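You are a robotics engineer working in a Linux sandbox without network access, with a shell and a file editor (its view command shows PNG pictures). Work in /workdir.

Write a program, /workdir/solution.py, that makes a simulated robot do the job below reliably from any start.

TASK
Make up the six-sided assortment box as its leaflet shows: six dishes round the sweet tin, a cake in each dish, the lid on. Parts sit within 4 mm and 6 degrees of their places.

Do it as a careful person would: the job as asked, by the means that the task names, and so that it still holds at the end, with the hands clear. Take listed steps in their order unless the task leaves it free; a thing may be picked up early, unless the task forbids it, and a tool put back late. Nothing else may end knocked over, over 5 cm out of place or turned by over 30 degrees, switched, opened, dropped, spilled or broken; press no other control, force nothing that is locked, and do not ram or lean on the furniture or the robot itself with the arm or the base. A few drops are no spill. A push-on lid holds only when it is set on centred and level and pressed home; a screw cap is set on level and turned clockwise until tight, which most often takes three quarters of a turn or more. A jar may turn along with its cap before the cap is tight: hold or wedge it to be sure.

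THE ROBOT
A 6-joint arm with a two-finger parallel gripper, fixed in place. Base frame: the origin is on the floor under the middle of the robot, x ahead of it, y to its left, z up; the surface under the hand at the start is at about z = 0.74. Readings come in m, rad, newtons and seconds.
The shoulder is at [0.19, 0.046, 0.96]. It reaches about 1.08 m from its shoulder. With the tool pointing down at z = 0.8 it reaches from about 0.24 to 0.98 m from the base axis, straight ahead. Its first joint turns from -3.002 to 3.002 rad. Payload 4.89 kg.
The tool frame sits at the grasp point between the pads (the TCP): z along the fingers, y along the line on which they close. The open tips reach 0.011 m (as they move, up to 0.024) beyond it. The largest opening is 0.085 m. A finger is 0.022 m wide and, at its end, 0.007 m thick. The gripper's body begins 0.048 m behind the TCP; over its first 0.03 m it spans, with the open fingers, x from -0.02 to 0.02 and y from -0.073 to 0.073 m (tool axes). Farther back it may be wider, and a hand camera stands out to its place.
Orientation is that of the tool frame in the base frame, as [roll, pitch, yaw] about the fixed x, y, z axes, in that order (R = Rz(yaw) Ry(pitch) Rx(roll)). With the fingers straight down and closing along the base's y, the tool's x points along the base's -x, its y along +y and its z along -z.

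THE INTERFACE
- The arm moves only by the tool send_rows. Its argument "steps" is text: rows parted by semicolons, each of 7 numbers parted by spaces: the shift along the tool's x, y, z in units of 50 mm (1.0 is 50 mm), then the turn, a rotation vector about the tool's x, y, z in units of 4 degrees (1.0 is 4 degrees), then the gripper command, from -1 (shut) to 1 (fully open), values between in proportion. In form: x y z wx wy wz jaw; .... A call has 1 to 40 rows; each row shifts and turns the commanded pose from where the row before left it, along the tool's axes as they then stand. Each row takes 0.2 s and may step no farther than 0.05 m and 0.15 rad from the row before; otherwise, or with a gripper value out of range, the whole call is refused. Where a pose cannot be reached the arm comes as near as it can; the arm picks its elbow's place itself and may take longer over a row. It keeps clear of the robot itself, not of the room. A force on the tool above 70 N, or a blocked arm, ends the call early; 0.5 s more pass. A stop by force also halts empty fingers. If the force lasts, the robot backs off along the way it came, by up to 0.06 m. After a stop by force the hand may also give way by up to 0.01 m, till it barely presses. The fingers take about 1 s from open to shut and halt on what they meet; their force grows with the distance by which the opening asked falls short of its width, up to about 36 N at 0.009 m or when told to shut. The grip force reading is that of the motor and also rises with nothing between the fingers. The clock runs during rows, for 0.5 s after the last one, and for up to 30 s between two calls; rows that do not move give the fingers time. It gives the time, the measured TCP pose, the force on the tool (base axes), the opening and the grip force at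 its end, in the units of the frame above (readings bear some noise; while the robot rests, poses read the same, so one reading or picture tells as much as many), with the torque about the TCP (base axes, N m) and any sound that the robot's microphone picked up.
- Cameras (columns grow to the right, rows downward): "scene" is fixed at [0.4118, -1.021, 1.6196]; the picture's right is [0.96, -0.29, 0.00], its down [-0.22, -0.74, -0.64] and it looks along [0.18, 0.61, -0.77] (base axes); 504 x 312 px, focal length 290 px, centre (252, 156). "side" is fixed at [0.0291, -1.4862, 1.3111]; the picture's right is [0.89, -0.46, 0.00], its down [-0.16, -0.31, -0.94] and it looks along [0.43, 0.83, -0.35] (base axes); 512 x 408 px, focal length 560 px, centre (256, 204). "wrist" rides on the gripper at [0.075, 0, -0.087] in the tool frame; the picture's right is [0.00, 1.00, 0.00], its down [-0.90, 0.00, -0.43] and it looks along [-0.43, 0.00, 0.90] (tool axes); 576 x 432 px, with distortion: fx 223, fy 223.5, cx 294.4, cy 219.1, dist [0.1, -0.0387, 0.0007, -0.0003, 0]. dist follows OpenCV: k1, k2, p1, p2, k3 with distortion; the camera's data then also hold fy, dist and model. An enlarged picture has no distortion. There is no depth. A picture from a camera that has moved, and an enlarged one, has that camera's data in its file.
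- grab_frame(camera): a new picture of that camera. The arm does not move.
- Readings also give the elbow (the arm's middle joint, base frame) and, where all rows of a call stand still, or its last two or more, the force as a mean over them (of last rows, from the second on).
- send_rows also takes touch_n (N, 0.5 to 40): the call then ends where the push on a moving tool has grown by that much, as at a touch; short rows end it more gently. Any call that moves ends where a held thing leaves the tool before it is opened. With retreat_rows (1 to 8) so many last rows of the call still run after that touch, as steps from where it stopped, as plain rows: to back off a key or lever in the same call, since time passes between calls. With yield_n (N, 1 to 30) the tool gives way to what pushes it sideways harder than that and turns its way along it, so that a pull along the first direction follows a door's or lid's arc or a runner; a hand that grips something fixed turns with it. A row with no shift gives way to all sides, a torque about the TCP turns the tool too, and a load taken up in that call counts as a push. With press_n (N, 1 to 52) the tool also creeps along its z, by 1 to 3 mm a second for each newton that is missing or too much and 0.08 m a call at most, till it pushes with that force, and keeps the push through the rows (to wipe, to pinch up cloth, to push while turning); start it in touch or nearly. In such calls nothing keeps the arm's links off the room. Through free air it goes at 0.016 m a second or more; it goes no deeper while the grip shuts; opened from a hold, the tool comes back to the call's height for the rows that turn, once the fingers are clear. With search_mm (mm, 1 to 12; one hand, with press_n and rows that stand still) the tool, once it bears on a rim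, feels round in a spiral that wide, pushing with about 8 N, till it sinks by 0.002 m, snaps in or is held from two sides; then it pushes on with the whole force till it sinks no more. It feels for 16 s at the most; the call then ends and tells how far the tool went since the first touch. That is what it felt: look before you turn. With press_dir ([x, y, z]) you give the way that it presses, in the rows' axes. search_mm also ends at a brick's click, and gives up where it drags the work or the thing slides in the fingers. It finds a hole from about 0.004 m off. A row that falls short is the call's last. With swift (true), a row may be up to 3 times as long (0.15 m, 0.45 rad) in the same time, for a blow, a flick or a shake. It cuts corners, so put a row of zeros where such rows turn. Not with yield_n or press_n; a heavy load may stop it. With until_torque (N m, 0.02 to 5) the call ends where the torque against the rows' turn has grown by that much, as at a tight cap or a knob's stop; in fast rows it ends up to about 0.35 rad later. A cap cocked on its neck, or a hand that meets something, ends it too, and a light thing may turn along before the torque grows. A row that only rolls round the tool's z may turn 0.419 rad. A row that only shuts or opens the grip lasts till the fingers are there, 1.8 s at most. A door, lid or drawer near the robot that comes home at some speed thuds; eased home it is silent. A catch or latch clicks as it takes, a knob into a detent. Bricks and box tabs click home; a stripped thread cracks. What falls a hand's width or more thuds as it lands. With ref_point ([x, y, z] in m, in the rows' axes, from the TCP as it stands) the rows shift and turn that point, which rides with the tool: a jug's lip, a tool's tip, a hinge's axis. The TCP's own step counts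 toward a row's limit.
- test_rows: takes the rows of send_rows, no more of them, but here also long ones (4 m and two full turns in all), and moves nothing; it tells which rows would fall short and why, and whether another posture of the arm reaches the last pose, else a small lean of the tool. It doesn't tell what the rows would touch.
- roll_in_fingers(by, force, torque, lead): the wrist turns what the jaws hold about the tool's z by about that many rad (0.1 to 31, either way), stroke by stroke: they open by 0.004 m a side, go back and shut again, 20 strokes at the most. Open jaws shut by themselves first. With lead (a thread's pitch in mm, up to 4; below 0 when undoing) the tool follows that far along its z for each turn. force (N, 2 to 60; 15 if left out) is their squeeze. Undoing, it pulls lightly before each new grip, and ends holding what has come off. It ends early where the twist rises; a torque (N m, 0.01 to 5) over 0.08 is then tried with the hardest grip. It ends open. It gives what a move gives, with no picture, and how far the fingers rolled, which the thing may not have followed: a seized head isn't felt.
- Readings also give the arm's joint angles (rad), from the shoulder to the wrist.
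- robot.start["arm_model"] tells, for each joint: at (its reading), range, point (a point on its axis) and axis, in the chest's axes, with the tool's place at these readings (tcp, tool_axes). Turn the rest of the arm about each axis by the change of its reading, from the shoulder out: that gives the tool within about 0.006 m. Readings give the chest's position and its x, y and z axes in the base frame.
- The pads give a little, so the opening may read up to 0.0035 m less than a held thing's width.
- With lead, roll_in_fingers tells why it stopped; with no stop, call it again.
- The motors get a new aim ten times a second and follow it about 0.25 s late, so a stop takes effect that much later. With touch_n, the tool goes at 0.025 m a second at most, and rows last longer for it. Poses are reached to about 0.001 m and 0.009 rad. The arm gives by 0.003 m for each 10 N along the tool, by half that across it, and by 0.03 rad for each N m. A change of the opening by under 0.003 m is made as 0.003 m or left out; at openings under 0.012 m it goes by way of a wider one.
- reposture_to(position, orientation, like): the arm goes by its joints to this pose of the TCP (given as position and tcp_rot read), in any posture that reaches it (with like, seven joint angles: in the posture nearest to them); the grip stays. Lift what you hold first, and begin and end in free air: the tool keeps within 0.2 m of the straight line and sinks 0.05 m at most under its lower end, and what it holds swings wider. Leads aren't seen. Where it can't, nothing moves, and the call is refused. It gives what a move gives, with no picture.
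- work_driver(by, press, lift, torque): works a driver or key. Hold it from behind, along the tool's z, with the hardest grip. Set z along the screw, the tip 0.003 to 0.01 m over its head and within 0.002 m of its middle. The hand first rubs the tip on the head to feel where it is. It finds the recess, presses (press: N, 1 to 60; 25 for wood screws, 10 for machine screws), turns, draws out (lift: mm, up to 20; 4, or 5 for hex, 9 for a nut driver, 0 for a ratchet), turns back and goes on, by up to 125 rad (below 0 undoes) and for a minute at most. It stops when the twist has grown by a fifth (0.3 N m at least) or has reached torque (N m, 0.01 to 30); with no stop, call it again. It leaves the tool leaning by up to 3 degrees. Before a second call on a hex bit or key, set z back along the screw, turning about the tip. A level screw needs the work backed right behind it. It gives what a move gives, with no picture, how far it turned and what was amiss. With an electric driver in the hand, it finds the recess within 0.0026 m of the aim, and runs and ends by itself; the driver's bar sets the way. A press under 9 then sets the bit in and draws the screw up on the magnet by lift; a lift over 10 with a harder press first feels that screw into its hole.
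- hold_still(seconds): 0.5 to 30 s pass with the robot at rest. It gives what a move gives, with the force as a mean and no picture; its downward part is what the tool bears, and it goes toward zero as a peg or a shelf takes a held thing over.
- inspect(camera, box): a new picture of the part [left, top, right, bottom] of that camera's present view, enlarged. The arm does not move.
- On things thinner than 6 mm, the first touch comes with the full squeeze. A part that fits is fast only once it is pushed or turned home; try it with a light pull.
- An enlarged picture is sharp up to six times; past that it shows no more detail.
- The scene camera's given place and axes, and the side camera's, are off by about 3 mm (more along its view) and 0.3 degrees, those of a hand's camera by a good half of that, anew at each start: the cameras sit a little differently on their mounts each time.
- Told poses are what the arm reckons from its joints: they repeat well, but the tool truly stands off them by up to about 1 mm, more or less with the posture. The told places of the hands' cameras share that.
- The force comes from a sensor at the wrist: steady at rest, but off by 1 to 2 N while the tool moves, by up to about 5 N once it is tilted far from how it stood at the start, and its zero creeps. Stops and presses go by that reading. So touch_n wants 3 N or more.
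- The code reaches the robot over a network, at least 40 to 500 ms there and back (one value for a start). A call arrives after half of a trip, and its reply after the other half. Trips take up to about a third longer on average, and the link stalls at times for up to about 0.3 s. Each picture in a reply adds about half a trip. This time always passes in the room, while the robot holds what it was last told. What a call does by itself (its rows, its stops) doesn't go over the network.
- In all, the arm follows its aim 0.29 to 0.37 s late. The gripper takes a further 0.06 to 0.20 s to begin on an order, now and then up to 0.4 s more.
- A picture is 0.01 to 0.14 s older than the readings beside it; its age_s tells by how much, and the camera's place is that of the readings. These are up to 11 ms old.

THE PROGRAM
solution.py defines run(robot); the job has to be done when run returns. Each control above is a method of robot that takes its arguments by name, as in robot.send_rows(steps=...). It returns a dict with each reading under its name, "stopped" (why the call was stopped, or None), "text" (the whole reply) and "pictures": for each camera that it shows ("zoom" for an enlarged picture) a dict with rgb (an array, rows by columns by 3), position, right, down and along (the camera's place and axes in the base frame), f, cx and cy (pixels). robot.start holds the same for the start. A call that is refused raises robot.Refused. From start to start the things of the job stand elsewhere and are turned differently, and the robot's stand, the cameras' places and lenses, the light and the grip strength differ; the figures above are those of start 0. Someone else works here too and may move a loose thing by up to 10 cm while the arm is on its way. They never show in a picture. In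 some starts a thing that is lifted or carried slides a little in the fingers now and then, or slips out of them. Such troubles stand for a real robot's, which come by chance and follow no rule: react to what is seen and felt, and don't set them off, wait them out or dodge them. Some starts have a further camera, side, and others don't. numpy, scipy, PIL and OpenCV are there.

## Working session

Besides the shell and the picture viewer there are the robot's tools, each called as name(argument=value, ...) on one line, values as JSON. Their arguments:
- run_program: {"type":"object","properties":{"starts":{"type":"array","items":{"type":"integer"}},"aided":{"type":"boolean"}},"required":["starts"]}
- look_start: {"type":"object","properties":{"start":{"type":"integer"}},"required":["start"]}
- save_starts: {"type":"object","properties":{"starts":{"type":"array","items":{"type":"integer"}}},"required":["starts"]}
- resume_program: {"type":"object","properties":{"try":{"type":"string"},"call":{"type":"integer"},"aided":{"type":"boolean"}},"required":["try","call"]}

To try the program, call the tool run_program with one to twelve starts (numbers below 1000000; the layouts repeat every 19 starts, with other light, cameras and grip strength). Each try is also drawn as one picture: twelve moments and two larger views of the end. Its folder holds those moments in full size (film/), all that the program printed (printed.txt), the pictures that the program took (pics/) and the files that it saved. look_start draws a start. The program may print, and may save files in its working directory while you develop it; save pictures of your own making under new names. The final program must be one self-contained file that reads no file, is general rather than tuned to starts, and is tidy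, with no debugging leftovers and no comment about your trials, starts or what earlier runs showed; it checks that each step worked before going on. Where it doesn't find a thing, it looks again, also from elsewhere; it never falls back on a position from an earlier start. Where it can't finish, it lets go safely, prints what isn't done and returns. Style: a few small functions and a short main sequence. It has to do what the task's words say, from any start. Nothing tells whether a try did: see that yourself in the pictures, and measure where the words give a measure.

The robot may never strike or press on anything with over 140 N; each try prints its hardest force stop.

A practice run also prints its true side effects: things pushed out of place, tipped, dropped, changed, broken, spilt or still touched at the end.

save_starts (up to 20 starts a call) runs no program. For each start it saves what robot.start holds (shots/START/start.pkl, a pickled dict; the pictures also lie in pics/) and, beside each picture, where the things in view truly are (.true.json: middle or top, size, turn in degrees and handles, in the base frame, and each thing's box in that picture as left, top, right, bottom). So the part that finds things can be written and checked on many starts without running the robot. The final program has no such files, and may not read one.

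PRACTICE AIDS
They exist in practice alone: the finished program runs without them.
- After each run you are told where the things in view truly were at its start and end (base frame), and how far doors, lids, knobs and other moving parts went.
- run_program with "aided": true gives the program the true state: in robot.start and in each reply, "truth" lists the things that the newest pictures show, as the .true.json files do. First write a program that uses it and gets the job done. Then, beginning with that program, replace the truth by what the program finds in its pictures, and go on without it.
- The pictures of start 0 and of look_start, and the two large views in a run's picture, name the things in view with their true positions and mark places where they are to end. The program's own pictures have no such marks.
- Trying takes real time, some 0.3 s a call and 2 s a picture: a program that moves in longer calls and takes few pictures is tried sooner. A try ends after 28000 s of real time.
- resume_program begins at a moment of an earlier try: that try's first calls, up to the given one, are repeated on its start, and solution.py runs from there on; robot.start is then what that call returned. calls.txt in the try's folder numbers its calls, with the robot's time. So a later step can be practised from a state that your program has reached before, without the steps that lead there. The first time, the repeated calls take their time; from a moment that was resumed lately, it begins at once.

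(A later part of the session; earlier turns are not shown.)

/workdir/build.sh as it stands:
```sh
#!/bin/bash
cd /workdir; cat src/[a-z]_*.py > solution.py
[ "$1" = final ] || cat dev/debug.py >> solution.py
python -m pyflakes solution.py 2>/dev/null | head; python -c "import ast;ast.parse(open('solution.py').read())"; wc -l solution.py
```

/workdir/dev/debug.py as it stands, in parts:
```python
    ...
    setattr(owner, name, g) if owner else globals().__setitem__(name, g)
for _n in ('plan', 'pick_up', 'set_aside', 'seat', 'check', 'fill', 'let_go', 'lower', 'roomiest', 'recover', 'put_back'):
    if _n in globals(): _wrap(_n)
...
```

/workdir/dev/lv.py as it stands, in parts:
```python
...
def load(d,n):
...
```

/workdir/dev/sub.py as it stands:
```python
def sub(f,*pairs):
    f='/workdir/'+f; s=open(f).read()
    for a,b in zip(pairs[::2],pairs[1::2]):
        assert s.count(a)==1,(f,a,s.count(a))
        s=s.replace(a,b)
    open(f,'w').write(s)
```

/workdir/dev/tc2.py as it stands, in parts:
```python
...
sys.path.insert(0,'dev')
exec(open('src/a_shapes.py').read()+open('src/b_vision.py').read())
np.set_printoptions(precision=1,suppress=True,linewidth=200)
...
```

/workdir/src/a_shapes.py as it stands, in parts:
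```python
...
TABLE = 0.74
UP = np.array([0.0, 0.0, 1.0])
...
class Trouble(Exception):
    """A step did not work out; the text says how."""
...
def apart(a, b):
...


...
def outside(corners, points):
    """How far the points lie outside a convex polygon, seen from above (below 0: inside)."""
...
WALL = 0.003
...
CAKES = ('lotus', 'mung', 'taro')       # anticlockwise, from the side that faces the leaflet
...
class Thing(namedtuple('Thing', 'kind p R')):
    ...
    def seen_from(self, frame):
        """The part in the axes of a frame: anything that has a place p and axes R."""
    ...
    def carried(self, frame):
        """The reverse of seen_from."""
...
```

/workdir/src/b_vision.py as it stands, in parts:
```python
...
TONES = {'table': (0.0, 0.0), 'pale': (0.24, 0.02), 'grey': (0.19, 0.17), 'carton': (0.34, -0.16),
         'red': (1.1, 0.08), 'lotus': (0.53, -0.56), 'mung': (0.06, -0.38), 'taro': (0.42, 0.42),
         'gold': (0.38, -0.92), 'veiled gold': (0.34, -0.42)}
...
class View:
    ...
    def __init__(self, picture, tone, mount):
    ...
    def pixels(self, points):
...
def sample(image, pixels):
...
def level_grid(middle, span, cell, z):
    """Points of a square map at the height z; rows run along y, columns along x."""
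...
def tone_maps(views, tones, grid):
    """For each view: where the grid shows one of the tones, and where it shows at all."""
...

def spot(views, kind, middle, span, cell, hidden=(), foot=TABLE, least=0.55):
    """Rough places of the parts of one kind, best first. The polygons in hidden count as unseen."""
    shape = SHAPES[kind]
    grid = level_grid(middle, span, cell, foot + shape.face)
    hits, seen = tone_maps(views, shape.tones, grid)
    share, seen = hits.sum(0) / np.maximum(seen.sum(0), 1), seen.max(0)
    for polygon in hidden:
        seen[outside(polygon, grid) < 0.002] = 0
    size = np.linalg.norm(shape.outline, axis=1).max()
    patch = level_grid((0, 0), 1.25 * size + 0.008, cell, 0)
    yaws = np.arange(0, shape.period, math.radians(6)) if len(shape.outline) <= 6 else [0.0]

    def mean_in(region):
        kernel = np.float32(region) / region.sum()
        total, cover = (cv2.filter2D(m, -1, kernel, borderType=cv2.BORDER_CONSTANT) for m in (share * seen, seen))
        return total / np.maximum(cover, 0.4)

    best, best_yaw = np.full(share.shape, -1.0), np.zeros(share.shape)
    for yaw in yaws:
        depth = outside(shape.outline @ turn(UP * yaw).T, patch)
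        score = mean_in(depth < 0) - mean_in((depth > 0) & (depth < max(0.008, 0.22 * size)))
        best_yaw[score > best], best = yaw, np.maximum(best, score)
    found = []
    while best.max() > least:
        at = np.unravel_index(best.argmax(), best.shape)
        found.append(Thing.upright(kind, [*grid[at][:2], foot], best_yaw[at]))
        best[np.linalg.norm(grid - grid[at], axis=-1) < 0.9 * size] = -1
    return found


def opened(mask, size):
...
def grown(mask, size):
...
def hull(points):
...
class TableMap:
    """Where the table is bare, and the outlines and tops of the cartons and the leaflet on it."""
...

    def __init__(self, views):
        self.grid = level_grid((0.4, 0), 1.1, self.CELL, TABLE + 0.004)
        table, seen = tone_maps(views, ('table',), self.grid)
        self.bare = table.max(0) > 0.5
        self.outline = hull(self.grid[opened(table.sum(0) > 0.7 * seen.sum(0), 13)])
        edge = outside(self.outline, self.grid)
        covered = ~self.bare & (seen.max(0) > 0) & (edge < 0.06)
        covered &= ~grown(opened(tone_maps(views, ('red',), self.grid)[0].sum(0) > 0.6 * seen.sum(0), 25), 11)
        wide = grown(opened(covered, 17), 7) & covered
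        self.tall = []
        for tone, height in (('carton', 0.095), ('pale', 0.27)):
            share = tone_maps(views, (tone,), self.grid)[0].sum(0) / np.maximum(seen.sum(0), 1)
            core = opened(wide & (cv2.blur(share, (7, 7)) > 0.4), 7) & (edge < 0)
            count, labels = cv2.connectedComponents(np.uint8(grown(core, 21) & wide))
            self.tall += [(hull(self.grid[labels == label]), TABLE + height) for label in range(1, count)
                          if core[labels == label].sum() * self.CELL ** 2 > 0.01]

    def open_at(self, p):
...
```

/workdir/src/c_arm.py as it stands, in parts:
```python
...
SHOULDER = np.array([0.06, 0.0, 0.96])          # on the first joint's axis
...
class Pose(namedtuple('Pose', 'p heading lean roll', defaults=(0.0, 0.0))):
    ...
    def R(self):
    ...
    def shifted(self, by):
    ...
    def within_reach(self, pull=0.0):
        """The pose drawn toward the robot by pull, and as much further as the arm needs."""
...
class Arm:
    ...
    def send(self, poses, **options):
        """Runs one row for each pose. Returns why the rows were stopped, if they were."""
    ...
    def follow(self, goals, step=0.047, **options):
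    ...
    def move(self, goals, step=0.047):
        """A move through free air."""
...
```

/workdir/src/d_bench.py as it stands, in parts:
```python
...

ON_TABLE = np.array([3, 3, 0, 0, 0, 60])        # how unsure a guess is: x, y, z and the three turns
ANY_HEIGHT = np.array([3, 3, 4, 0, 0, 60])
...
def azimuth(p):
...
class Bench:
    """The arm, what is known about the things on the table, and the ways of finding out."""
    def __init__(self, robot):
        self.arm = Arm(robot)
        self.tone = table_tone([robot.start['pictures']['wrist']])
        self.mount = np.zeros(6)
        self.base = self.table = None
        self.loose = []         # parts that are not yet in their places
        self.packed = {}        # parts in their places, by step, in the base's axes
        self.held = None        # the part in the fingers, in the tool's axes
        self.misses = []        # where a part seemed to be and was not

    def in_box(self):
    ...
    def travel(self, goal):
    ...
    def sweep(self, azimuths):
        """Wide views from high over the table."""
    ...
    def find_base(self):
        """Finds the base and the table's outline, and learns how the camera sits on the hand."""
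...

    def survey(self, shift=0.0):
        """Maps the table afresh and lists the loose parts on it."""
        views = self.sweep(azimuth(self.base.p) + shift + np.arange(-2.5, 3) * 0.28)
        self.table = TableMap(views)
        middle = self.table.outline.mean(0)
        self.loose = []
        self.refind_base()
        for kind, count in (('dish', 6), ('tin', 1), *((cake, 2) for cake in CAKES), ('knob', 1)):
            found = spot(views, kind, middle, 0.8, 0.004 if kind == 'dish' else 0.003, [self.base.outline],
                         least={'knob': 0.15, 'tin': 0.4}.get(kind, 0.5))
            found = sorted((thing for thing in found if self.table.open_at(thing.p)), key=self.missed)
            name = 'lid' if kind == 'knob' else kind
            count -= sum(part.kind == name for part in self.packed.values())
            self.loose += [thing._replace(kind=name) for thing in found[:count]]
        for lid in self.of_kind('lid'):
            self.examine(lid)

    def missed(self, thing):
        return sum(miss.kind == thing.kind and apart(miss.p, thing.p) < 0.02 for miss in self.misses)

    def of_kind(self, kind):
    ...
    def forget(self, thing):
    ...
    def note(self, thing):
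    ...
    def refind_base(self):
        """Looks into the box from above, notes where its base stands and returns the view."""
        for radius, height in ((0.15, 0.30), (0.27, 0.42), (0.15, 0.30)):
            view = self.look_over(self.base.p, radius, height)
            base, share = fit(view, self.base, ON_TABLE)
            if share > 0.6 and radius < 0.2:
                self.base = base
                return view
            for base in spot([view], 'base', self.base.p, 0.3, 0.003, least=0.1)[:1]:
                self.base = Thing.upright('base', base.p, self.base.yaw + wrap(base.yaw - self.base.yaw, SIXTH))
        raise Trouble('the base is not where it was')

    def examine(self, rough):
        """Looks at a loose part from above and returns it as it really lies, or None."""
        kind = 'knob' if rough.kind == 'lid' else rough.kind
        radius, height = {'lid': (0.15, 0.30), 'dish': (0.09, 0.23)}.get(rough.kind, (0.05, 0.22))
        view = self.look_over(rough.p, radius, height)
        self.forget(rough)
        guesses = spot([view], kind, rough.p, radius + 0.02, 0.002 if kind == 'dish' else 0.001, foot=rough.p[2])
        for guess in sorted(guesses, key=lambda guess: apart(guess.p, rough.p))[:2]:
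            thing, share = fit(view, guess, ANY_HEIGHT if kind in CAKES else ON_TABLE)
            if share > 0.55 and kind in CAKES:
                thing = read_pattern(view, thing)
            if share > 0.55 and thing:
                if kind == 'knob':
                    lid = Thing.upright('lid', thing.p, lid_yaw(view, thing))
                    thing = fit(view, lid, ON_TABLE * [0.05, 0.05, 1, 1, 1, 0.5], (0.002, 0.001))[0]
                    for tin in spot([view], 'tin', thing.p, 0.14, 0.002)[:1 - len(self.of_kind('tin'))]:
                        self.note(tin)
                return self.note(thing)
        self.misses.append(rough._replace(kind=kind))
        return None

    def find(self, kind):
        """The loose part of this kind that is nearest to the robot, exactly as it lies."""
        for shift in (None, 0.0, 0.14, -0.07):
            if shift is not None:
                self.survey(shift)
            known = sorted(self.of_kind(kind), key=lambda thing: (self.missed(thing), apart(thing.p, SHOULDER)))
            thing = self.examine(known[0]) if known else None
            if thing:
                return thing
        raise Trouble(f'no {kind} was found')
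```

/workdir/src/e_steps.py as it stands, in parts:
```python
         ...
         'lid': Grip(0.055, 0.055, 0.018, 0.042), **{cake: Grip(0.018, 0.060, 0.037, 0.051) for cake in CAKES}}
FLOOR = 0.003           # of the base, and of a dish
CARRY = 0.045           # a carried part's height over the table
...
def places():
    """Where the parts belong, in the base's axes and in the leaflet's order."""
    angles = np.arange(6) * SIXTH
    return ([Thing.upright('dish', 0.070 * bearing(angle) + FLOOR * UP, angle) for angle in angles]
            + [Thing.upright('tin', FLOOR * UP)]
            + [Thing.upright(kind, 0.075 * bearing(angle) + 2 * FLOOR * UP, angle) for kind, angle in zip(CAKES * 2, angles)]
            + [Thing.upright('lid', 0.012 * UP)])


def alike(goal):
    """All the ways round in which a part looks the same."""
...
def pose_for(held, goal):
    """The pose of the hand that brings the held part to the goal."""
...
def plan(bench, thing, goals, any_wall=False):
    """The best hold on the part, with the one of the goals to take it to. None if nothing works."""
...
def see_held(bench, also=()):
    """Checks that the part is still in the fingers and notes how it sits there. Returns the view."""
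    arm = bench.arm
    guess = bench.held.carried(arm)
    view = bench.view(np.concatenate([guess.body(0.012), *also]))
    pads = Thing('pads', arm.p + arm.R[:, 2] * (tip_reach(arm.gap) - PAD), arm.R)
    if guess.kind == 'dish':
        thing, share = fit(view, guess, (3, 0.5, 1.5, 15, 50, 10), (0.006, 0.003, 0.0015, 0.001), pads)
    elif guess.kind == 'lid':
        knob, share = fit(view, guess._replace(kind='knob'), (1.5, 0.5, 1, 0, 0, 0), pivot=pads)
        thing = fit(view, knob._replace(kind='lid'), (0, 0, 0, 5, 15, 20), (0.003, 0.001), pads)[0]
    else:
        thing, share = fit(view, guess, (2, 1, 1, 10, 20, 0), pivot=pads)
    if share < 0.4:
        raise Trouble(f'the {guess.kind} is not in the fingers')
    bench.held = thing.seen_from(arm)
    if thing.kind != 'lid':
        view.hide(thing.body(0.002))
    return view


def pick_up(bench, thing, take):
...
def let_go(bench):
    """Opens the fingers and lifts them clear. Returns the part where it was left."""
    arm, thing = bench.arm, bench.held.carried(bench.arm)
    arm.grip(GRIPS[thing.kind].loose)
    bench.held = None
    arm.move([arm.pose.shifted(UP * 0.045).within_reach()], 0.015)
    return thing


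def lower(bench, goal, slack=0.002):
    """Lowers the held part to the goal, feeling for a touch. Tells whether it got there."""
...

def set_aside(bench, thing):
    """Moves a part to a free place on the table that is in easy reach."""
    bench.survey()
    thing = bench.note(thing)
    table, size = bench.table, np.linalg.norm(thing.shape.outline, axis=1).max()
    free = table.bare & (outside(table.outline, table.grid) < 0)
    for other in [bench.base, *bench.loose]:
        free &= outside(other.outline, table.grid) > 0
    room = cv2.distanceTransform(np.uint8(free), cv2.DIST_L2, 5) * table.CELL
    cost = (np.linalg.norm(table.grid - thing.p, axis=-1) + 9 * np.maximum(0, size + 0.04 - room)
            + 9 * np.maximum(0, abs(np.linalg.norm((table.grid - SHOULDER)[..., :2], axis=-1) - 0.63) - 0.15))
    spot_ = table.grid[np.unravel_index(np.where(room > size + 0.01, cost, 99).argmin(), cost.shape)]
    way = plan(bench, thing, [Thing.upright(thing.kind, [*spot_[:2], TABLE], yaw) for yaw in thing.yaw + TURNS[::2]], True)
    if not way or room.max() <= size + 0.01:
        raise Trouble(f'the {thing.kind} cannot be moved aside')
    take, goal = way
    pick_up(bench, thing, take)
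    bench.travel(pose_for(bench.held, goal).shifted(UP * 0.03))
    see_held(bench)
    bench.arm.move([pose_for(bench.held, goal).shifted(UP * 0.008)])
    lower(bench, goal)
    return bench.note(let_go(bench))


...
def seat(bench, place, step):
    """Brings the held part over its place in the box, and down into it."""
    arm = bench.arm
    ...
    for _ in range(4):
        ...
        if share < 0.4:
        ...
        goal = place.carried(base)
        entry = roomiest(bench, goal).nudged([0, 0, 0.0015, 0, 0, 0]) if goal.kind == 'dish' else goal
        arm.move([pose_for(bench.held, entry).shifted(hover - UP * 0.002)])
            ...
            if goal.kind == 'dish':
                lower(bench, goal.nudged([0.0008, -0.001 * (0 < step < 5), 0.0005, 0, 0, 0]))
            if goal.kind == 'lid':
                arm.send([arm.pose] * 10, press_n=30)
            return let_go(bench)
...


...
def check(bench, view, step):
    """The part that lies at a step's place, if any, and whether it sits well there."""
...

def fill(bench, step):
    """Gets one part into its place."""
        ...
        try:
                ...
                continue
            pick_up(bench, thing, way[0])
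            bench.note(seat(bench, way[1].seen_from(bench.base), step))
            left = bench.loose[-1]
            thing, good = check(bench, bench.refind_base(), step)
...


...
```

View /workdir/dev/z.png

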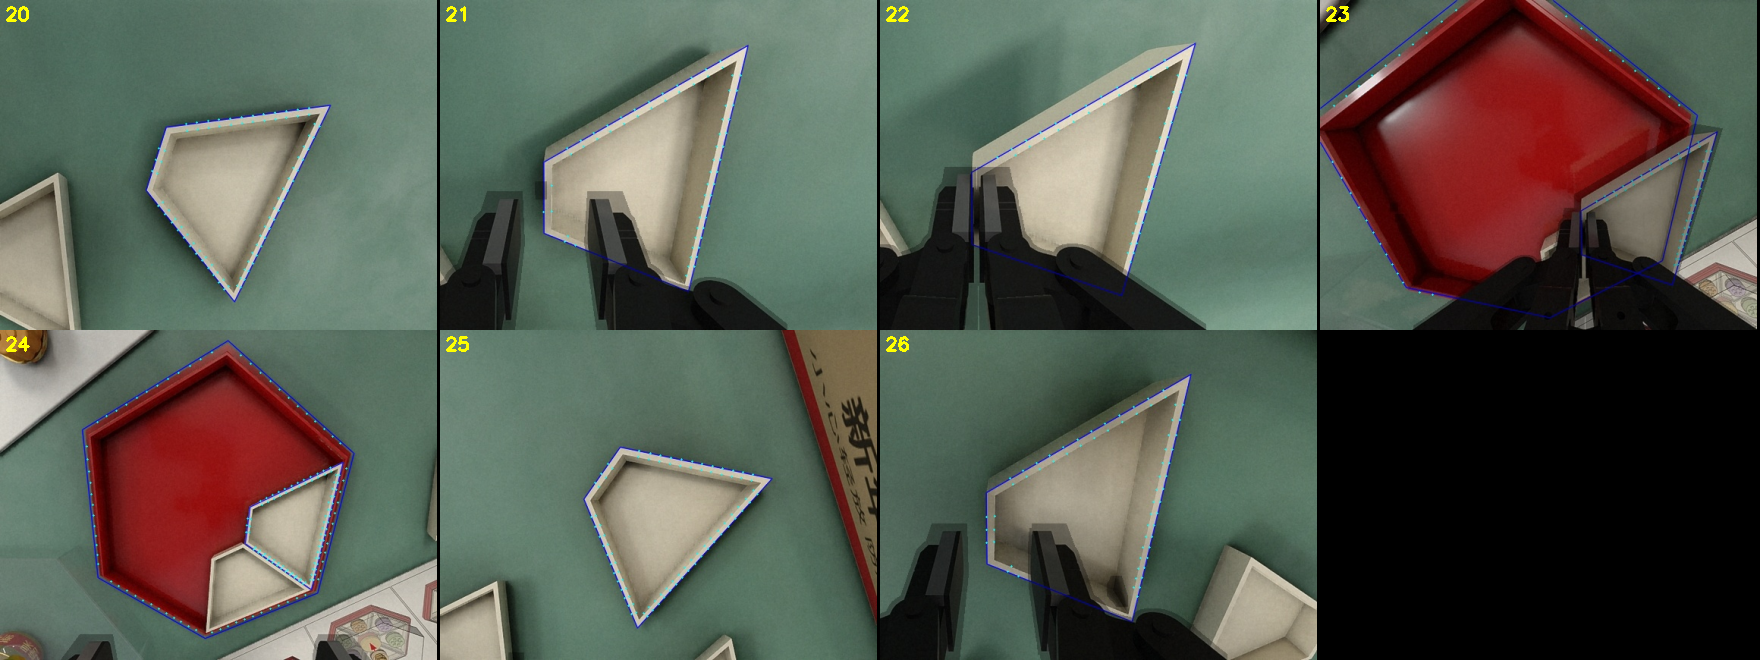

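```bash
cd /workdir && grep -E "loose|examine dish|roomiest|check \(" runs/009_start4/log.txt | cut -c1-700; cat > dev/map.py <<'E'
exec(open('/workdir/dev/lv.py').read())
ims=[]
for a in sys.argv[1:]:
    d,n=a.split(':'); V=[load(d,k)[0] for k in range(int(n),int(n)+6)]; tm=TableMap(V)
    g=level_grid((0.65,load(d,int(n))[1]['base'].p[1]),0.75,0.0025,TABLE); im=np.zeros(g.shape); w=np.zeros(g.shape[:2])
    for v in V:
        px=np.float32(np.clip(v.pixels(g),-9,9999)); c=sample(v.clear,px); im+=cv2.remap(v.rgb,px,None,1)*c[...,None]; w+=c
    im=np.uint8(im/np.maximum(w,1e-3)[...,None]); P=lambda o:np.int32((o[:,:2]-g[0,0,:2])/0.0025)
    cv2.polylines(im,[P(tm.outline)],True,(0,255,0))
    for o,h in tm.tall: cv2.polylines(im,[P(o)],True,(255,255,0) if h<0.9 else (255,0,255))
    ims.append(im[::-1,130:530])
while len(ims)>4 and len(ims)%4: ims.append(ims[0]*0)
cv2.imwrite('/workdir/dev/z.png',np.vstack([np.hstack(ims[k:k+4]) for k in range(0,len(ims),4)])[...,::-1])
E
python dev/map.py 009_start4:7 009_start0:7
```

```text
  54.5   loose dish(610.6 175.5 z0.0 y-24.0 t0.0) dish(898.6 179.5 z0.0 y-168.0 t0.0) dish(766.6 343.5 z0.0 y-162.0 t0.0) dish(914.6 335.5 z0.0 y90.0 t0.0) dish(646.6 327.5 z0.0 y-180.0 t0.0) dish(786.6 191.5 z0.0 y0.0 t0.0) tin(847.6 -382.5 z0.0 y0.0 t0.0) lotus(589.6 -316.5 z0.0 y0.0 t0.0) lotus(544.6 -202.5 z0.0 y0.0 t0.0) mung(592.6 -376.5 z0.0 y0.0 t0.0) mung(544.6 34.5 z0.0 y0.0 t0.0) taro(607.6 -172.5 z0.0 y0.0 t0.0) taro(481.6 -370.5 z0.0 y0.0 t0.0) lid(830.3 -334.9 z0.0 y29.3 t0.0) tall [([0.82, -0.93], 0.835), ([0.86, -0.68], 0.835), ([0.82, 0.59], 0.835), ([1.07, -0.06], 1.01)]
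  54.5 > examine dish(610.6 175.5 z0.0 y-24.0 t0.0)
  59.5   fit#15 examine dish(609.9 174.9 z0.0 y-26.3 t0.0) q1.00 d [0.6 1.8 0. ] [ 0.   0.  -2.3]
  59.5 < examine dish(609.9 174.9 z0.0 y-26.3 t0.0) cpu 0.5
  74.6 > roomiest dish(888.8 -50.1 z3.0 y2.3 t0.0)
  74.6 < roomiest dish(885.8 -50.1 z3.0 y2.3 t0.0) cpu 0.0
  87.1 < check (dish(889.6 -49.8 z3.3 y2.5 t0.0), True) cpu 0.0
  87.1 > examine dish(646.6 327.5 z0.0 y-180.0 t0.0)
  91.4   fit#20 examine dish(648.1 327.9 z0.0 y178.8 t0.0) q1.00 d [ 0.5 -0.4  0. ] [ 0.   0.  -1.2]
  91.4 < examine dish(648.1 327.9 z0.0 y178.8 t0.0) cpu 0.5
 106.8 > roomiest dish(851.6 9.2 z3.0 y62.3 t0.0)
 106.8 < roomiest dish(850.9 8.7 z3.0 y62.3 t0.0) cpu 0.0
 119.0 < check (dish(852.6 9.6 z3.2 y62.3 t0.0), True) cpu 0.0
 119.0 > examine dish(786.6 191.5 z0.0 y0.0 t0.0)
 122.3   fit#25 examine dish(784.2 189.0 z0.0 y-1.7 t0.0) q1.00 d [-0.4  1.5  0. ] [ 0.   0.  -1.7]
 122.3 < examine dish(784.2 189.0 z0.0 y-1.7 t0.0) cpu 0.4
 139.5 > roomiest dish(781.8 6.5 z3.0 y122.3 t0.0)
 139.5 < roomiest dish(782.0 5.5 z3.0 y122.3 t0.0) cpu 0.0
 151.7 < check (dish(782.7 7.8 z3.1 y122.3 t0.0), True) cpu 0.0
 151.7 > examine dish(766.6 343.5 z0.0 y-162.0 t0.0)
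 155.8   fit#30 examine dish(766.1 345.5 z0.0 y-158.9 t0.0) q1.00 d [ 0.5 -0.2  0. ] [0.  0.  3.1]
 155.8 < examine dish(766.1 345.5 z0.0 y-158.9 t0.0) cpu 0.4
 172.8 > roomiest dish(749.2 -55.3 z3.0 y-177.7 t0.0)
 172.8 < roomiest dish(750.7 -55.6 z3.0 y-177.7 t0.0) cpu 0.0
 185.1 < check (dish(748.5 -54.3 z3.2 y-177.8 t0.0), True) cpu 0.0
 185.1 > examine dish(898.6 179.5 z0.0 y-168.0 t0.0)
 188.6   fit#35 examine dish(900.7 180.5 z0.0 y-169.2 t0.0) q1.00 d [0.1 1.  0. ] [ 0.   0.  -1.2]
 188.6 < examine dish(900.7 180.5 z0.0 y-169.2 t0.0) cpu 0.4
```

View /workdir/dev/z.png

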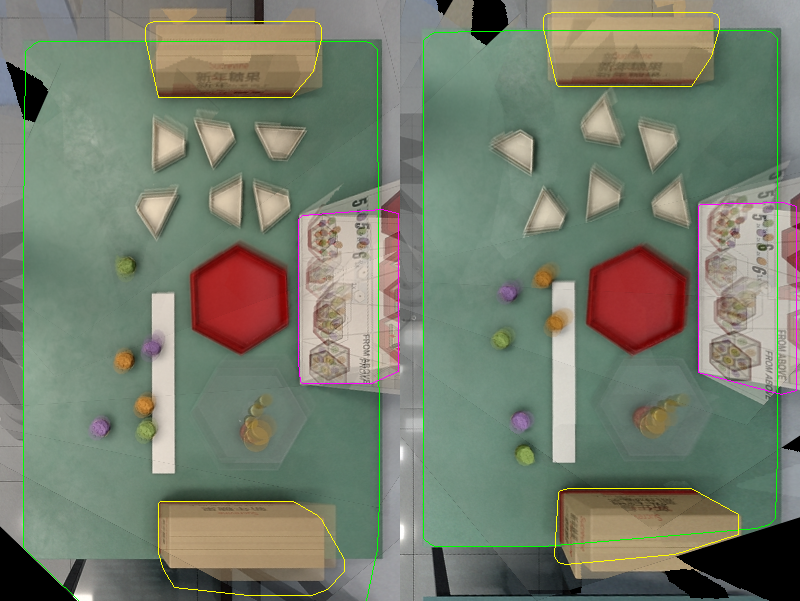

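```bash
cd /workdir && sed -n '/fill 4/,$p' runs/009_start4/log.txt | cut -c1-170; python dev/map.py 009_start4:36
```

```text
 185.1 > fill 4
 185.1 > examine dish(898.6 179.5 z0.0 y-168.0 t0.0)
 188.6    send 11 [899 238 z143.0 h1.57 l0.00 r0.00] gap 85/84.8 F0.1 err [ 0.4 -1.2 -1. ] [-1.   1.6 -7.2] f [-0.3  0.   0. ]   
 188.6   fit#35 examine dish(900.7 180.5 z0.0 y-169.2 t0.0) q1.00 d [0.1 1.  0. ] [ 0.   0.  -1.2]
 188.6 < examine dish(900.7 180.5 z0.0 y-169.2 t0.0) cpu 0.4
 188.6 > plan dish(900.7 180.5 z0.0 y-169.2 t0.0) .
 188.6 < plan None cpu 0.0
 188.6 > set_aside dish(900.7 180.5 z0.0 y-169.2 t0.0)
 188.6 > survey
 191.5    send 7 [841 221 z380.0 h1.56 l-0.00 r0.00] gap 85/84.8 F0.0 err [0.  0.6 0.1] [-0. -0. -0.] f [-0.1  0.  -0.7]   
 194.1    send 8 [609 401 z380.0 h2.20 l-0.15 r0.00] gap 85/84.8 F0.0 err [-1.4 -0.5 -1.3] [-0.7 -2.5  3.1] f [-0.1  0.4  0.1]   
 196.5    send 6 [699 234 z380.0 h1.92 l-0.15 r0.00] gap 85/84.8 F0.1 err [ 1.1 -0.2  0.5] [-1.2  3.3  3.3] f [-0.3  0.5  0.1]   
 199.0    send 6 [738 48 z380.0 h1.64 l-0.15 r0.00] gap 85/84.8 F0.1 err [-0.9  0.2  0.2] [ 3.4 -5.3 -2.3] f [-0.3  0.6 -0.1]   
 201.6    send 6 [725 -141 z380.0 h1.36 l-0.15 r0.00] gap 85/84.8 F0.0 err [-0.4 -0.6  1.1] [-2.1 -0.2 -0.1] f [-0.1  1.1 -0.1]   
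 204.1    send 6 [660 -319 z380.0 h1.08 l-0.15 r0.00] gap 85/84.8 F0.1 err [0.5 0.5 0.2] [-2.8  3.3  0.6] f [-0.4  0.5 -0.4]   
 206.6    send 6 [549 -473 z380.0 h0.80 l-0.15 r0.00] gap 85/84.8 F0.0 err [-0.5  0.3 -1. ] [ 1.1  1.1 -4.4] f [-0.3  0.3 -0.4]   
 206.6 ! survey the camera cannot get over the place
 206.6 ! set_aside the camera cannot get over the place
 206.6 ! fill the camera cannot get over the place
```

View /workdir/dev/z.png

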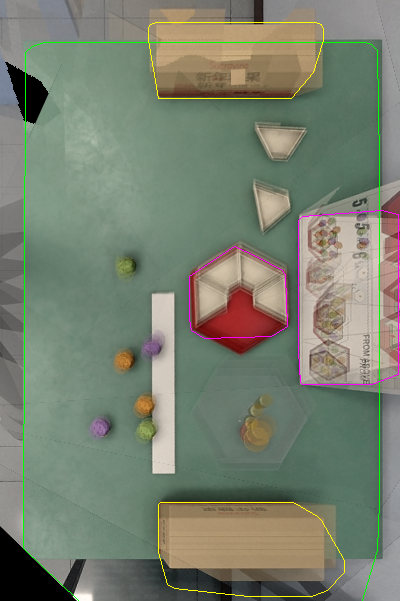

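```bash
cd /workdir && python - <<'E'
import sys; sys.path.insert(0,'dev')
from sub import sub
sub('src/b_vision.py','''    def __init__(self, views):
        self.grid''','''    def __init__(self, views, base):
        self.grid''','''        self.outline = hull(self.grid[opened(table.sum(0) > 0.7 * seen.sum(0), 13)])
''','''        labels = cv2.connectedComponents(np.uint8(opened(table.sum(0) > 0.7 * seen.sum(0), 7)))[1]
        self.outline = hull(self.grid[labels == np.bincount(labels[labels > 0]).argmax()])
''','''        covered = ~self.bare & (seen.max(0) > 0) & (edge < 0.06)
        covered &= ~grown(opened(tone_maps(views, ('red',), self.grid)[0].sum(0) > 0.6 * seen.sum(0), 25), 11)
''','''        covered = ~self.bare & (seen.max(0) > 0) & (edge < 0.06) & (outside(base.outline, self.grid) > 0.02)
''',"def spot(views, kind, middle, span, cell, hidden=(), foot=TABLE, least=0.55):","def spot(views, kind, middle, span, cell, hidden=(), foot=TABLE, least=0.55, tones=None):","tone_maps(views, shape.tones, grid)","tone_maps(views, tones or shape.tones, grid)")
s=open('src/d_bench.py').read()
a=s.index('    def survey(self'); b=s.index('    def missed(self')
s=s[:a]+'''    def survey(self, shift=0.0):
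        """Maps the table afresh and lists the loose parts, those lying amiss in the box first."""
        inside = self.refind_base() if self.table else None
        views = self.sweep(azimuth(self.base.p) + shift + np.arange(-2.5, 3) * 0.28)
        self.table, self.loose = TableMap(views, self.base), []
        for kind, count in COUNTS.items():
            name, cell = {'lid': 'knob'}.get(kind, kind), 0.004 if kind == 'dish' else 0.003
            packed = [part.outline for part in self.in_box() if part.kind == kind]
            strays = spot([inside], name, self.base.p, 0.17, cell / 2, packed, TABLE + 0.006) if inside else []
            found = spot(views, name, self.table.outline.mean(0), 0.8, cell, [self.base.outline],
                         least={'knob': 0.15, 'tin': 0.4}.get(name, 0.5))
            found = ([thing for thing in strays if outside(self.base.outline, thing.p) < 0]
                     + [thing for thing in found if outside(self.base.outline, thing.p) > 0 and self.table.open_at(thing.p)])
            self.loose += sorted((thing._replace(kind=kind) for thing in found), key=self.missed)[:count - len(packed)]
        for lid in self.of_kind('lid'):
            self.examine(lid)

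'''+s[b:]
open('src/d_bench.py','w').write(s)
sub('src/d_bench.py',"self.base.p, 0.3, 0.003, least=0.1)[:1]","self.base.p, 0.3, 0.003, tones=list(TONES)[1:])[:1]",
"self.misses.append(rough._replace(kind=kind))","self.misses.append(rough)",
"key=lambda thing: (self.missed(thing), apart(thing.p, SHOULDER)))","key=lambda thing: (\n                self.missed(thing), outside(self.base.outline, thing.p) > 0, apart(thing.p, SHOULDER)))",
"ON_TABLE = ","COUNTS = {'dish': 6, 'tin': 1, **dict.fromkeys(CAKES, 2), 'lid': 1}\nON_TABLE = ",
"        self.misses = []  ","        self.origin = None      # where that part was taken from\n        self.misses = []  ",
"[:1 - len(self.of_kind('tin'))]","[:1 - sum(\n                            part.kind == 'tin' for part in self.loose + self.in_box())]")
s=open('src/e_steps.py').read()
a=s.index('def fill(bench')
s=s[:a]+'''def move_in(bench, step):
    """One go at a step. Tells whether the part now sits in its place."""
    place = places()[step]
    thing = bench.find(place.kind)
    for lid in bench.of_kind('lid'):
        if place.kind != 'lid' and min(outside(lid.outline, thing.p), apart(lid.p, bench.base.p) - 0.22) < 0:
            set_aside(bench, lid)
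            return False
    way = plan(bench, thing, alike(place.carried(bench.base)))
    if not way:
        set_aside(bench, thing)
        return False
    pick_up(bench, thing, way[0])
    left = seat(bench, way[1].seen_from(bench.base), step)
    thing, good = check(bench, bench.refind_base(), step)
    if good:
        bench.forget(left)
        bench.packed[step] = thing.seen_from(bench.base)
    return good


def free_hand(bench):
    """Puts back what the fingers still hold, and lifts them."""
    arm = bench.arm
    if bench.held:
        try:
            see_held(bench)
            arm.move([arm.pose.shifted(UP * max(0, TABLE + CARRY - bench.held.carried(arm).p[2]))], 0.015)
            put_down(bench, bench.origin)
        except Trouble:
            let_go(bench)
    arm.follow([arm.pose.shifted(UP * 0.04).within_reach()], 0.02)


def fill(bench, step):
    """Gets one part into its place, whatever slips or is moved on the way."""
    lost = False
    for _ in range(10):
        try:
            if lost:
                free_hand(bench)
                bench.survey()
            lost = False
            if move_in(bench, step):
                return
        except Trouble as trouble:
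            print(f'Part {step + 1}: {trouble}.')
            lost = True
    raise Trouble(f'the {places()[step].kind} could not be put in its place')


def run(robot):
    bench = Bench(robot)
    try:
        bench.find_base()
        bench.survey()
        leaflet = max(bench.table.tall, key=lambda prism: prism[1])[0]
        bench.base = min(alike(bench.base), key=lambda base: apart(leaflet.mean(0), base.place([0.1, 0, 0])))
        for step in range(len(places())):
            fill(bench, step)
    except Trouble as trouble:
        print(f'Not done: {trouble}.')
'''
open('src/e_steps.py','w').write(s)
sub('src/e_steps.py',"FLOOR = 0.003           # of the base, and of a dish","FLOOR = 0.0045          # of the base","+ 2 * FLOOR * UP","+ (FLOOR + WALL) * UP",
'''    take, goal = way
    pick_up(bench, thing, take)
    bench.travel(pose_for(bench.held, goal).shifted(UP * 0.03))
    see_held(bench)
    bench.arm.move([pose_for(bench.held, goal).shifted(UP * 0.008)])
    lower(bench, goal)
    return bench.note(let_go(bench))
''','''    pick_up(bench, thing, way[0])
    put_down(bench, way[1])
''','''def set_aside(bench, thing):''','''def put_down(bench, goal):
    bench.travel(pose_for(bench.held, goal).shifted(UP * 0.03))
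    see_held(bench)
    lower(bench, goal)
    let_go(bench)


def set_aside(bench, thing):''','''    bench.survey()
    thing = bench.note(thing)
''','''    bench.survey()
    thing = bench.examine(thing)
    if not thing:
        raise Trouble('the part to be moved aside is gone')
''','''    arm, thing = bench.arm, bench.held.carried(bench.arm)
    arm.grip''','''    arm = bench.arm
    thing = bench.note(bench.held.carried(arm))
    arm.grip''',"    bench.held = thing.seen_from(arm)\n    arm.move([take","    bench.held, bench.origin = thing.seen_from(arm), thing\n    arm.move([take",
"arm.send([arm.pose] * 10, press_n=30)","arm.send([arm.pose] * 10, press_n=30, press_dir=list(-arm.R[2]))",
"-0.001 * (0 < step < 5), 0.0005, 0, 0, 0]","-0.001 * (0 < step < 5), 0, 0, 0, 0]","[0, 0, 0.0015, 0, 0, 0]","[0, 0, 0.001, 0, 0, 0]")
sub('dev/debug.py',"'recover', 'put_back'","'free_hand', 'put_down'")
sub('dev/map.py',"TableMap(V)","TableMap(V,load(d,int(n))[1]['base'])")
E
./build.sh
```

```text
1084 solution.py
```

run_program(starts=[0,4,1,7])

```text
start 0: the program ran to its end; ended at 652 s after 395 calls; force stops 0; side effects: none; picture: runs/010_start0/film.png
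truly, at the start (base frame, m): assortment box base middle [0.811, -0.381, 0.752], turned -94.0 degrees; wedge dish middle [0.597, -0.171, 0.749], turned 66.0 degrees; wedge dish middle [0.528, 0.0, 0.749], turned 147.0 degrees; wedge dish middle [0.733, -0.123, 0.749], turned 84.0 degrees; wedge dish middle [0.719, 0.049, 0.749], turned -70.0 degrees; wedge dish middle [0.89, -0.146, 0.749], turned -79.0 degrees; wedge dish middle [0.87, 0.008, 0.749], turned 106.0 degrees; lotus cake middle [0.583, -0.328, 0.755], turned 160.0 degrees; mung bean cake middle [0.531, -0.761, 0.755], turned -84.0 degrees; taro cake middle [0.497, -0.364, 0.755], turned -162.0 degrees; lotus cake middle [0.61, -0.439, 0.761], turned 158.0 degrees; mung bean cake middle [0.478, -0.48, 0.755], turned -153.0 degrees; taro cake middle [0.522, -0.678, 0.755], turned -97.0 degrees; round sweet tin middle [0.83, -0.674, 0.762], turned -88.0 degrees; assortment box lid middle [0.83, -0.635, 0.778], turned -60.0 degrees
truly, at the end (base frame, m): assortment box base middle [0.81, -0.381, 0.752], turned -95.0 degrees; wedge dish middle [0.851, -0.324, 0.754], turned -35.0 degrees; wedge dish middle [0.879, -0.387, 0.754], turned -94.0 degrees; wedge dish middle [0.74, -0.375, 0.754], turned 85.0 degrees; wedge dish middle [0.781, -0.318, 0.754], turned 25.0 degrees; wedge dish middle [0.84, -0.445, 0.754], turned -155.0 degrees; wedge dish middle [0.77, -0.438, 0.754], turned 146.0 degrees; lotus cake middle [0.884, -0.388, 0.764], turned 145.0 degrees; mung bean cake middle [0.768, -0.443, 0.764], turned -94.0 degrees; taro cake middle [0.777, -0.314, 0.764], turned -155.0 degrees; lotus cake middle [0.736, -0.375, 0.764], turned 145.0 degrees; mung bean cake middle [0.853, -0.32, 0.764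], turned -154.0 degrees; taro cake middle [0.842, -0.449, 0.764], turned -95.0 degrees; round sweet tin middle [0.81, -0.381, 0.767], turned -95.0 degrees; assortment box lid middle [0.811, -0.382, 0.79], turned -35.0 degrees; assortment box leaflet middle [1.064, -0.35, 0.873], turned -90.0 degrees
Part 7: the lid is not in the fingers.
Part 8: the lotus is not in the fingers.
t 652.0 views 135 packed 14

start 4: the program ran to its end; ended at 788 s after 431 calls; force stops 0; side effects: none; picture: runs/010_start4/film.png
truly, at the start (base frame, m): assortment box base middle [0.819, -0.053, 0.752], turned -88.0 degrees; wedge dish middle [0.61, 0.175, 0.749], turned -116.0 degrees; wedge dish middle [0.648, 0.328, 0.749], turned 89.0 degrees; wedge dish middle [0.784, 0.189, 0.749], turned -92.0 degrees; wedge dish middle [0.766, 0.346, 0.749], turned 111.0 degrees; wedge dish middle [0.901, 0.181, 0.749], turned 101.0 degrees; wedge dish middle [0.915, 0.336, 0.749], turned -3.0 degrees; lotus cake middle [0.588, -0.317, 0.758], turned 86.0 degrees; mung bean cake middle [0.592, -0.377, 0.759], turned -90.0 degrees; taro cake middle [0.607, -0.173, 0.761], turned -2.0 degrees; lotus cake middle [0.54, -0.203, 0.755], turned 115.0 degrees; mung bean cake middle [0.544, 0.034, 0.755], turned -130.0 degrees; taro cake middle [0.479, -0.37, 0.755], turned 155.0 degrees; round sweet tin middle [0.85, -0.383, 0.762], turned -81.0 degrees; assortment box lid middle [0.83, -0.335, 0.778], turned -60.0 degrees; cake board middle [0.632, -0.26, 0.743], turned -90.0 degrees
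truly, at the end (base frame, m): assortment box base middle [0.82, -0.053, 0.752], turned -88.0 degrees; wedge dish middle [0.889, -0.051, 0.754], turned -88.0 degrees; wedge dish middle [0.852, 0.009, 0.754], turned -28.0 degrees; wedge dish middle [0.784, 0.006, 0.754], turned 32.0 degrees; wedge dish middle [0.75, -0.056, 0.754], turned 92.0 degrees; wedge dish middle [0.786, -0.114, 0.754], turned 152.0 degrees; wedge dish middle [0.858, -0.112, 0.754], turned -148.0 degrees; lotus cake middle [0.588, -0.317, 0.758], turned 86.0 degrees; mung bean cake middle [0.592, -0.377, 0.759], turned -90.0 degrees; taro cake middle [0.607, -0.173, 0.761], turned -2.0 degrees; lotus cake middle [0.893, -0.049, 0.764], turned 93.0 degrees; mung bean cake middle [0.854, 0.013, 0.764], turned -148.0 degrees; taro cake middle [0.776, 0.01, 0.764], turned 32.0 degrees; round sweet tin middle [0.82, -0.053, 0.767], turned -82.0 degrees; assortment box lid middle [0.66, 0.194, 0.778], turned -61.0 degrees; assortment box leaflet middle [1.066, -0.051, 0.873], turned -90.0 degrees
Part 10: the base is not where it was.
Not done: the taro could not be put in its place.
t 787.7 views 146 packed 9

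start 1: the program ran to its end; ended at 747 s after 450 calls; force stops 0; side effects: mung cake is still touched; picture: runs/010_start1/film.png
truly, at the start (base frame, m): assortment box base middle [0.763, 0.089, 0.752], turned -93.0 degrees; wedge dish middle [0.531, 0.35, 0.749], turned -59.0 degrees; wedge dish middle [0.545, 0.501, 0.749], turned 90.0 degrees; wedge dish middle [0.716, 0.319, 0.749], turned 103.0 degrees; wedge dish middle [0.689, 0.478, 0.749], turned -112.0 degrees; wedge dish middle [0.834, 0.323, 0.749], turned -91.0 degrees; wedge dish middle [0.928, 0.479, 0.749], turned 118.0 degrees; lotus cake middle [0.462, 0.142, 0.755], turned -150.0 degrees; mung bean cake middle [0.485, -0.144, 0.755], turned 123.0 degrees; taro cake middle [0.576, -0.241, 0.761], turned -174.0 degrees; lotus cake middle [0.482, -0.009, 0.755], turned -22.0 degrees; mung bean cake middle [0.587, 0.163, 0.755], turned 31.0 degrees; taro cake middle [0.547, -0.307, 0.76], turned 100.0 degrees; round sweet tin middle [0.783, -0.224, 0.762], turned -93.0 degrees; assortment box lid middle [0.78, -0.185, 0.778], turned -60.0 degrees
truly, at the end (base frame, m): assortment box base middle [0.762, 0.088, 0.752], turned -93.0 degrees; wedge dish middle [0.831, 0.084, 0.754], turned -93.0 degrees; wedge dish middle [0.799, 0.147, 0.754], turned -33.0 degrees; wedge dish middle [0.73, 0.15, 0.754], turned 27.0 degrees; wedge dish middle [0.692, 0.091, 0.754], turned 87.0 degrees; wedge dish middle [0.723, 0.029, 0.754], turned 147.0 degrees; wedge dish middle [0.793, 0.026, 0.754], turned -153.0 degrees; lotus cake middle [0.462, 0.142, 0.755], turned -150.0 degrees; mung bean cake middle [0.8, 0.149, 0.767], turned -153.0 degrees; taro cake middle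 [0.576, -0.241, 0.761], turned -174.0 degrees; lotus cake middle [0.835, 0.082, 0.764], turned -33.0 degrees; mung bean cake middle [0.587, 0.163, 0.755], turned 31.0 degrees; taro cake middle [0.547, -0.307, 0.76], turned 100.0 degrees; round sweet tin middle [0.762, 0.089, 0.767], turned -99.0 degrees; assortment box lid middle [0.626, 0.349, 0.778], turned -60.0 degrees; assortment box leaflet middle [1.014, 0.1, 0.873], turned -90.0 degrees
Part 9: the move was stopped: stopped in row 5: the held thing left the tool; the commanded pose is now the measured one.
Part 9: the mung is not in the fingers.
Part 9: the mung no longer lies where it was.
Part 9: the mung is not in the fingers.
Part 9: the move was stopped: stopped in row 3: the held thing left the tool; the commanded pose is now the measured one.
Part 9: the mung no longer lies where it was.
Part 9: the move was stopped: stopped in row 1: the held thing left the tool; the commanded pose is now the measured one.
Not done: the mung could not be put in its place.
t 747.1 views 166 packed 8

start 7: the program ran to its end; ended at 884 s after 548 calls; force stops 0; side effects: none; picture: runs/010_start7/film.png
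truly, at the start (base frame, m): assortment box base middle [0.691, 0.38, 0.752], turned -48.0 degrees; wedge dish middle [0.345, 0.393, 0.749], turned -11.0 degrees; wedge dish middle [0.247, 0.514, 0.749], turned -111.0 degrees; wedge dish middle [0.465, 0.499, 0.749], turned 127.0 degrees; wedge dish middle [0.365, 0.663, 0.749], turned -54.0 degrees; wedge dish middle [0.575, 0.614, 0.749], turned -46.0 degrees; wedge dish middle [0.58, 0.83, 0.749], turned -42.0 degrees; lotus cake middle [0.492, 0.341, 0.755], turned -146.0 degrees; mung bean cake middle [0.614, 0.075, 0.755], turned 118.0 degrees; taro cake middle [0.441, 0.217, 0.755], turned -163.0 degrees; lotus cake middle [0.728, 0.095, 0.761], turned -45.0 degrees; mung bean cake middle [0.603, 0.225, 0.761], turned -140.0 degrees; taro cake middle [0.801, -0.114, 0.755], turned -161.0 degrees; round sweet tin middle [0.722, -0.063, 0.762], turned -159.0 degrees; assortment box lid middle [0.895, 0.208, 0.778], turned -15.0 degrees
truly, at the end (base frame, m): assortment box base middle [0.691, 0.382, 0.752], turned -48.0 degrees; wedge dish middle [0.743, 0.428, 0.754], turned -49.0 degrees; wedge dish middle [0.677, 0.45, 0.754], turned 11.0 degrees; wedge dish middle [0.625, 0.405, 0.754], turned 72.0 degrees; wedge dish middle [0.638, 0.336, 0.754], turned 132.0 degrees; wedge dish middle [0.704, 0.313, 0.754], turned -168.0 degrees; wedge dish middle [0.757, 0.36, 0.754], turned -108.0 degrees; lotus cake middle [0.745, 0.431, 0.764], turned -109.0 degrees; mung bean cake middle [0.675, 0.454, 0.764], turned 131.0 degrees; taro cake middle [0.616, 0.405, 0.764], turned 12.0 degrees; lotus cake middle [0.728, 0.095, 0.761], turned -45.0 degrees; mung bean cake middle [0.603, 0.225, 0.761], turned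 -140.0 degrees; taro cake middle [0.801, -0.114, 0.755], turned -161.0 degrees; round sweet tin middle [0.691, 0.382, 0.767], turned -151.0 degrees; assortment box lid middle [0.895, 0.208, 0.778], turned -15.0 degrees; assortment box leaflet middle [0.858, 0.575, 0.873], turned -45.0 degrees
Part 8: the move was stopped: stopped in row 2: the held thing left the tool; the commanded pose is now the measured one.
Part 8: the lotus is not in the fingers.
Part 9: the mung is not in the fingers.
Part 10: the base is not where it was.
Not done: the taro could not be put in its place.
t 884.3 views 191 packed 9
```

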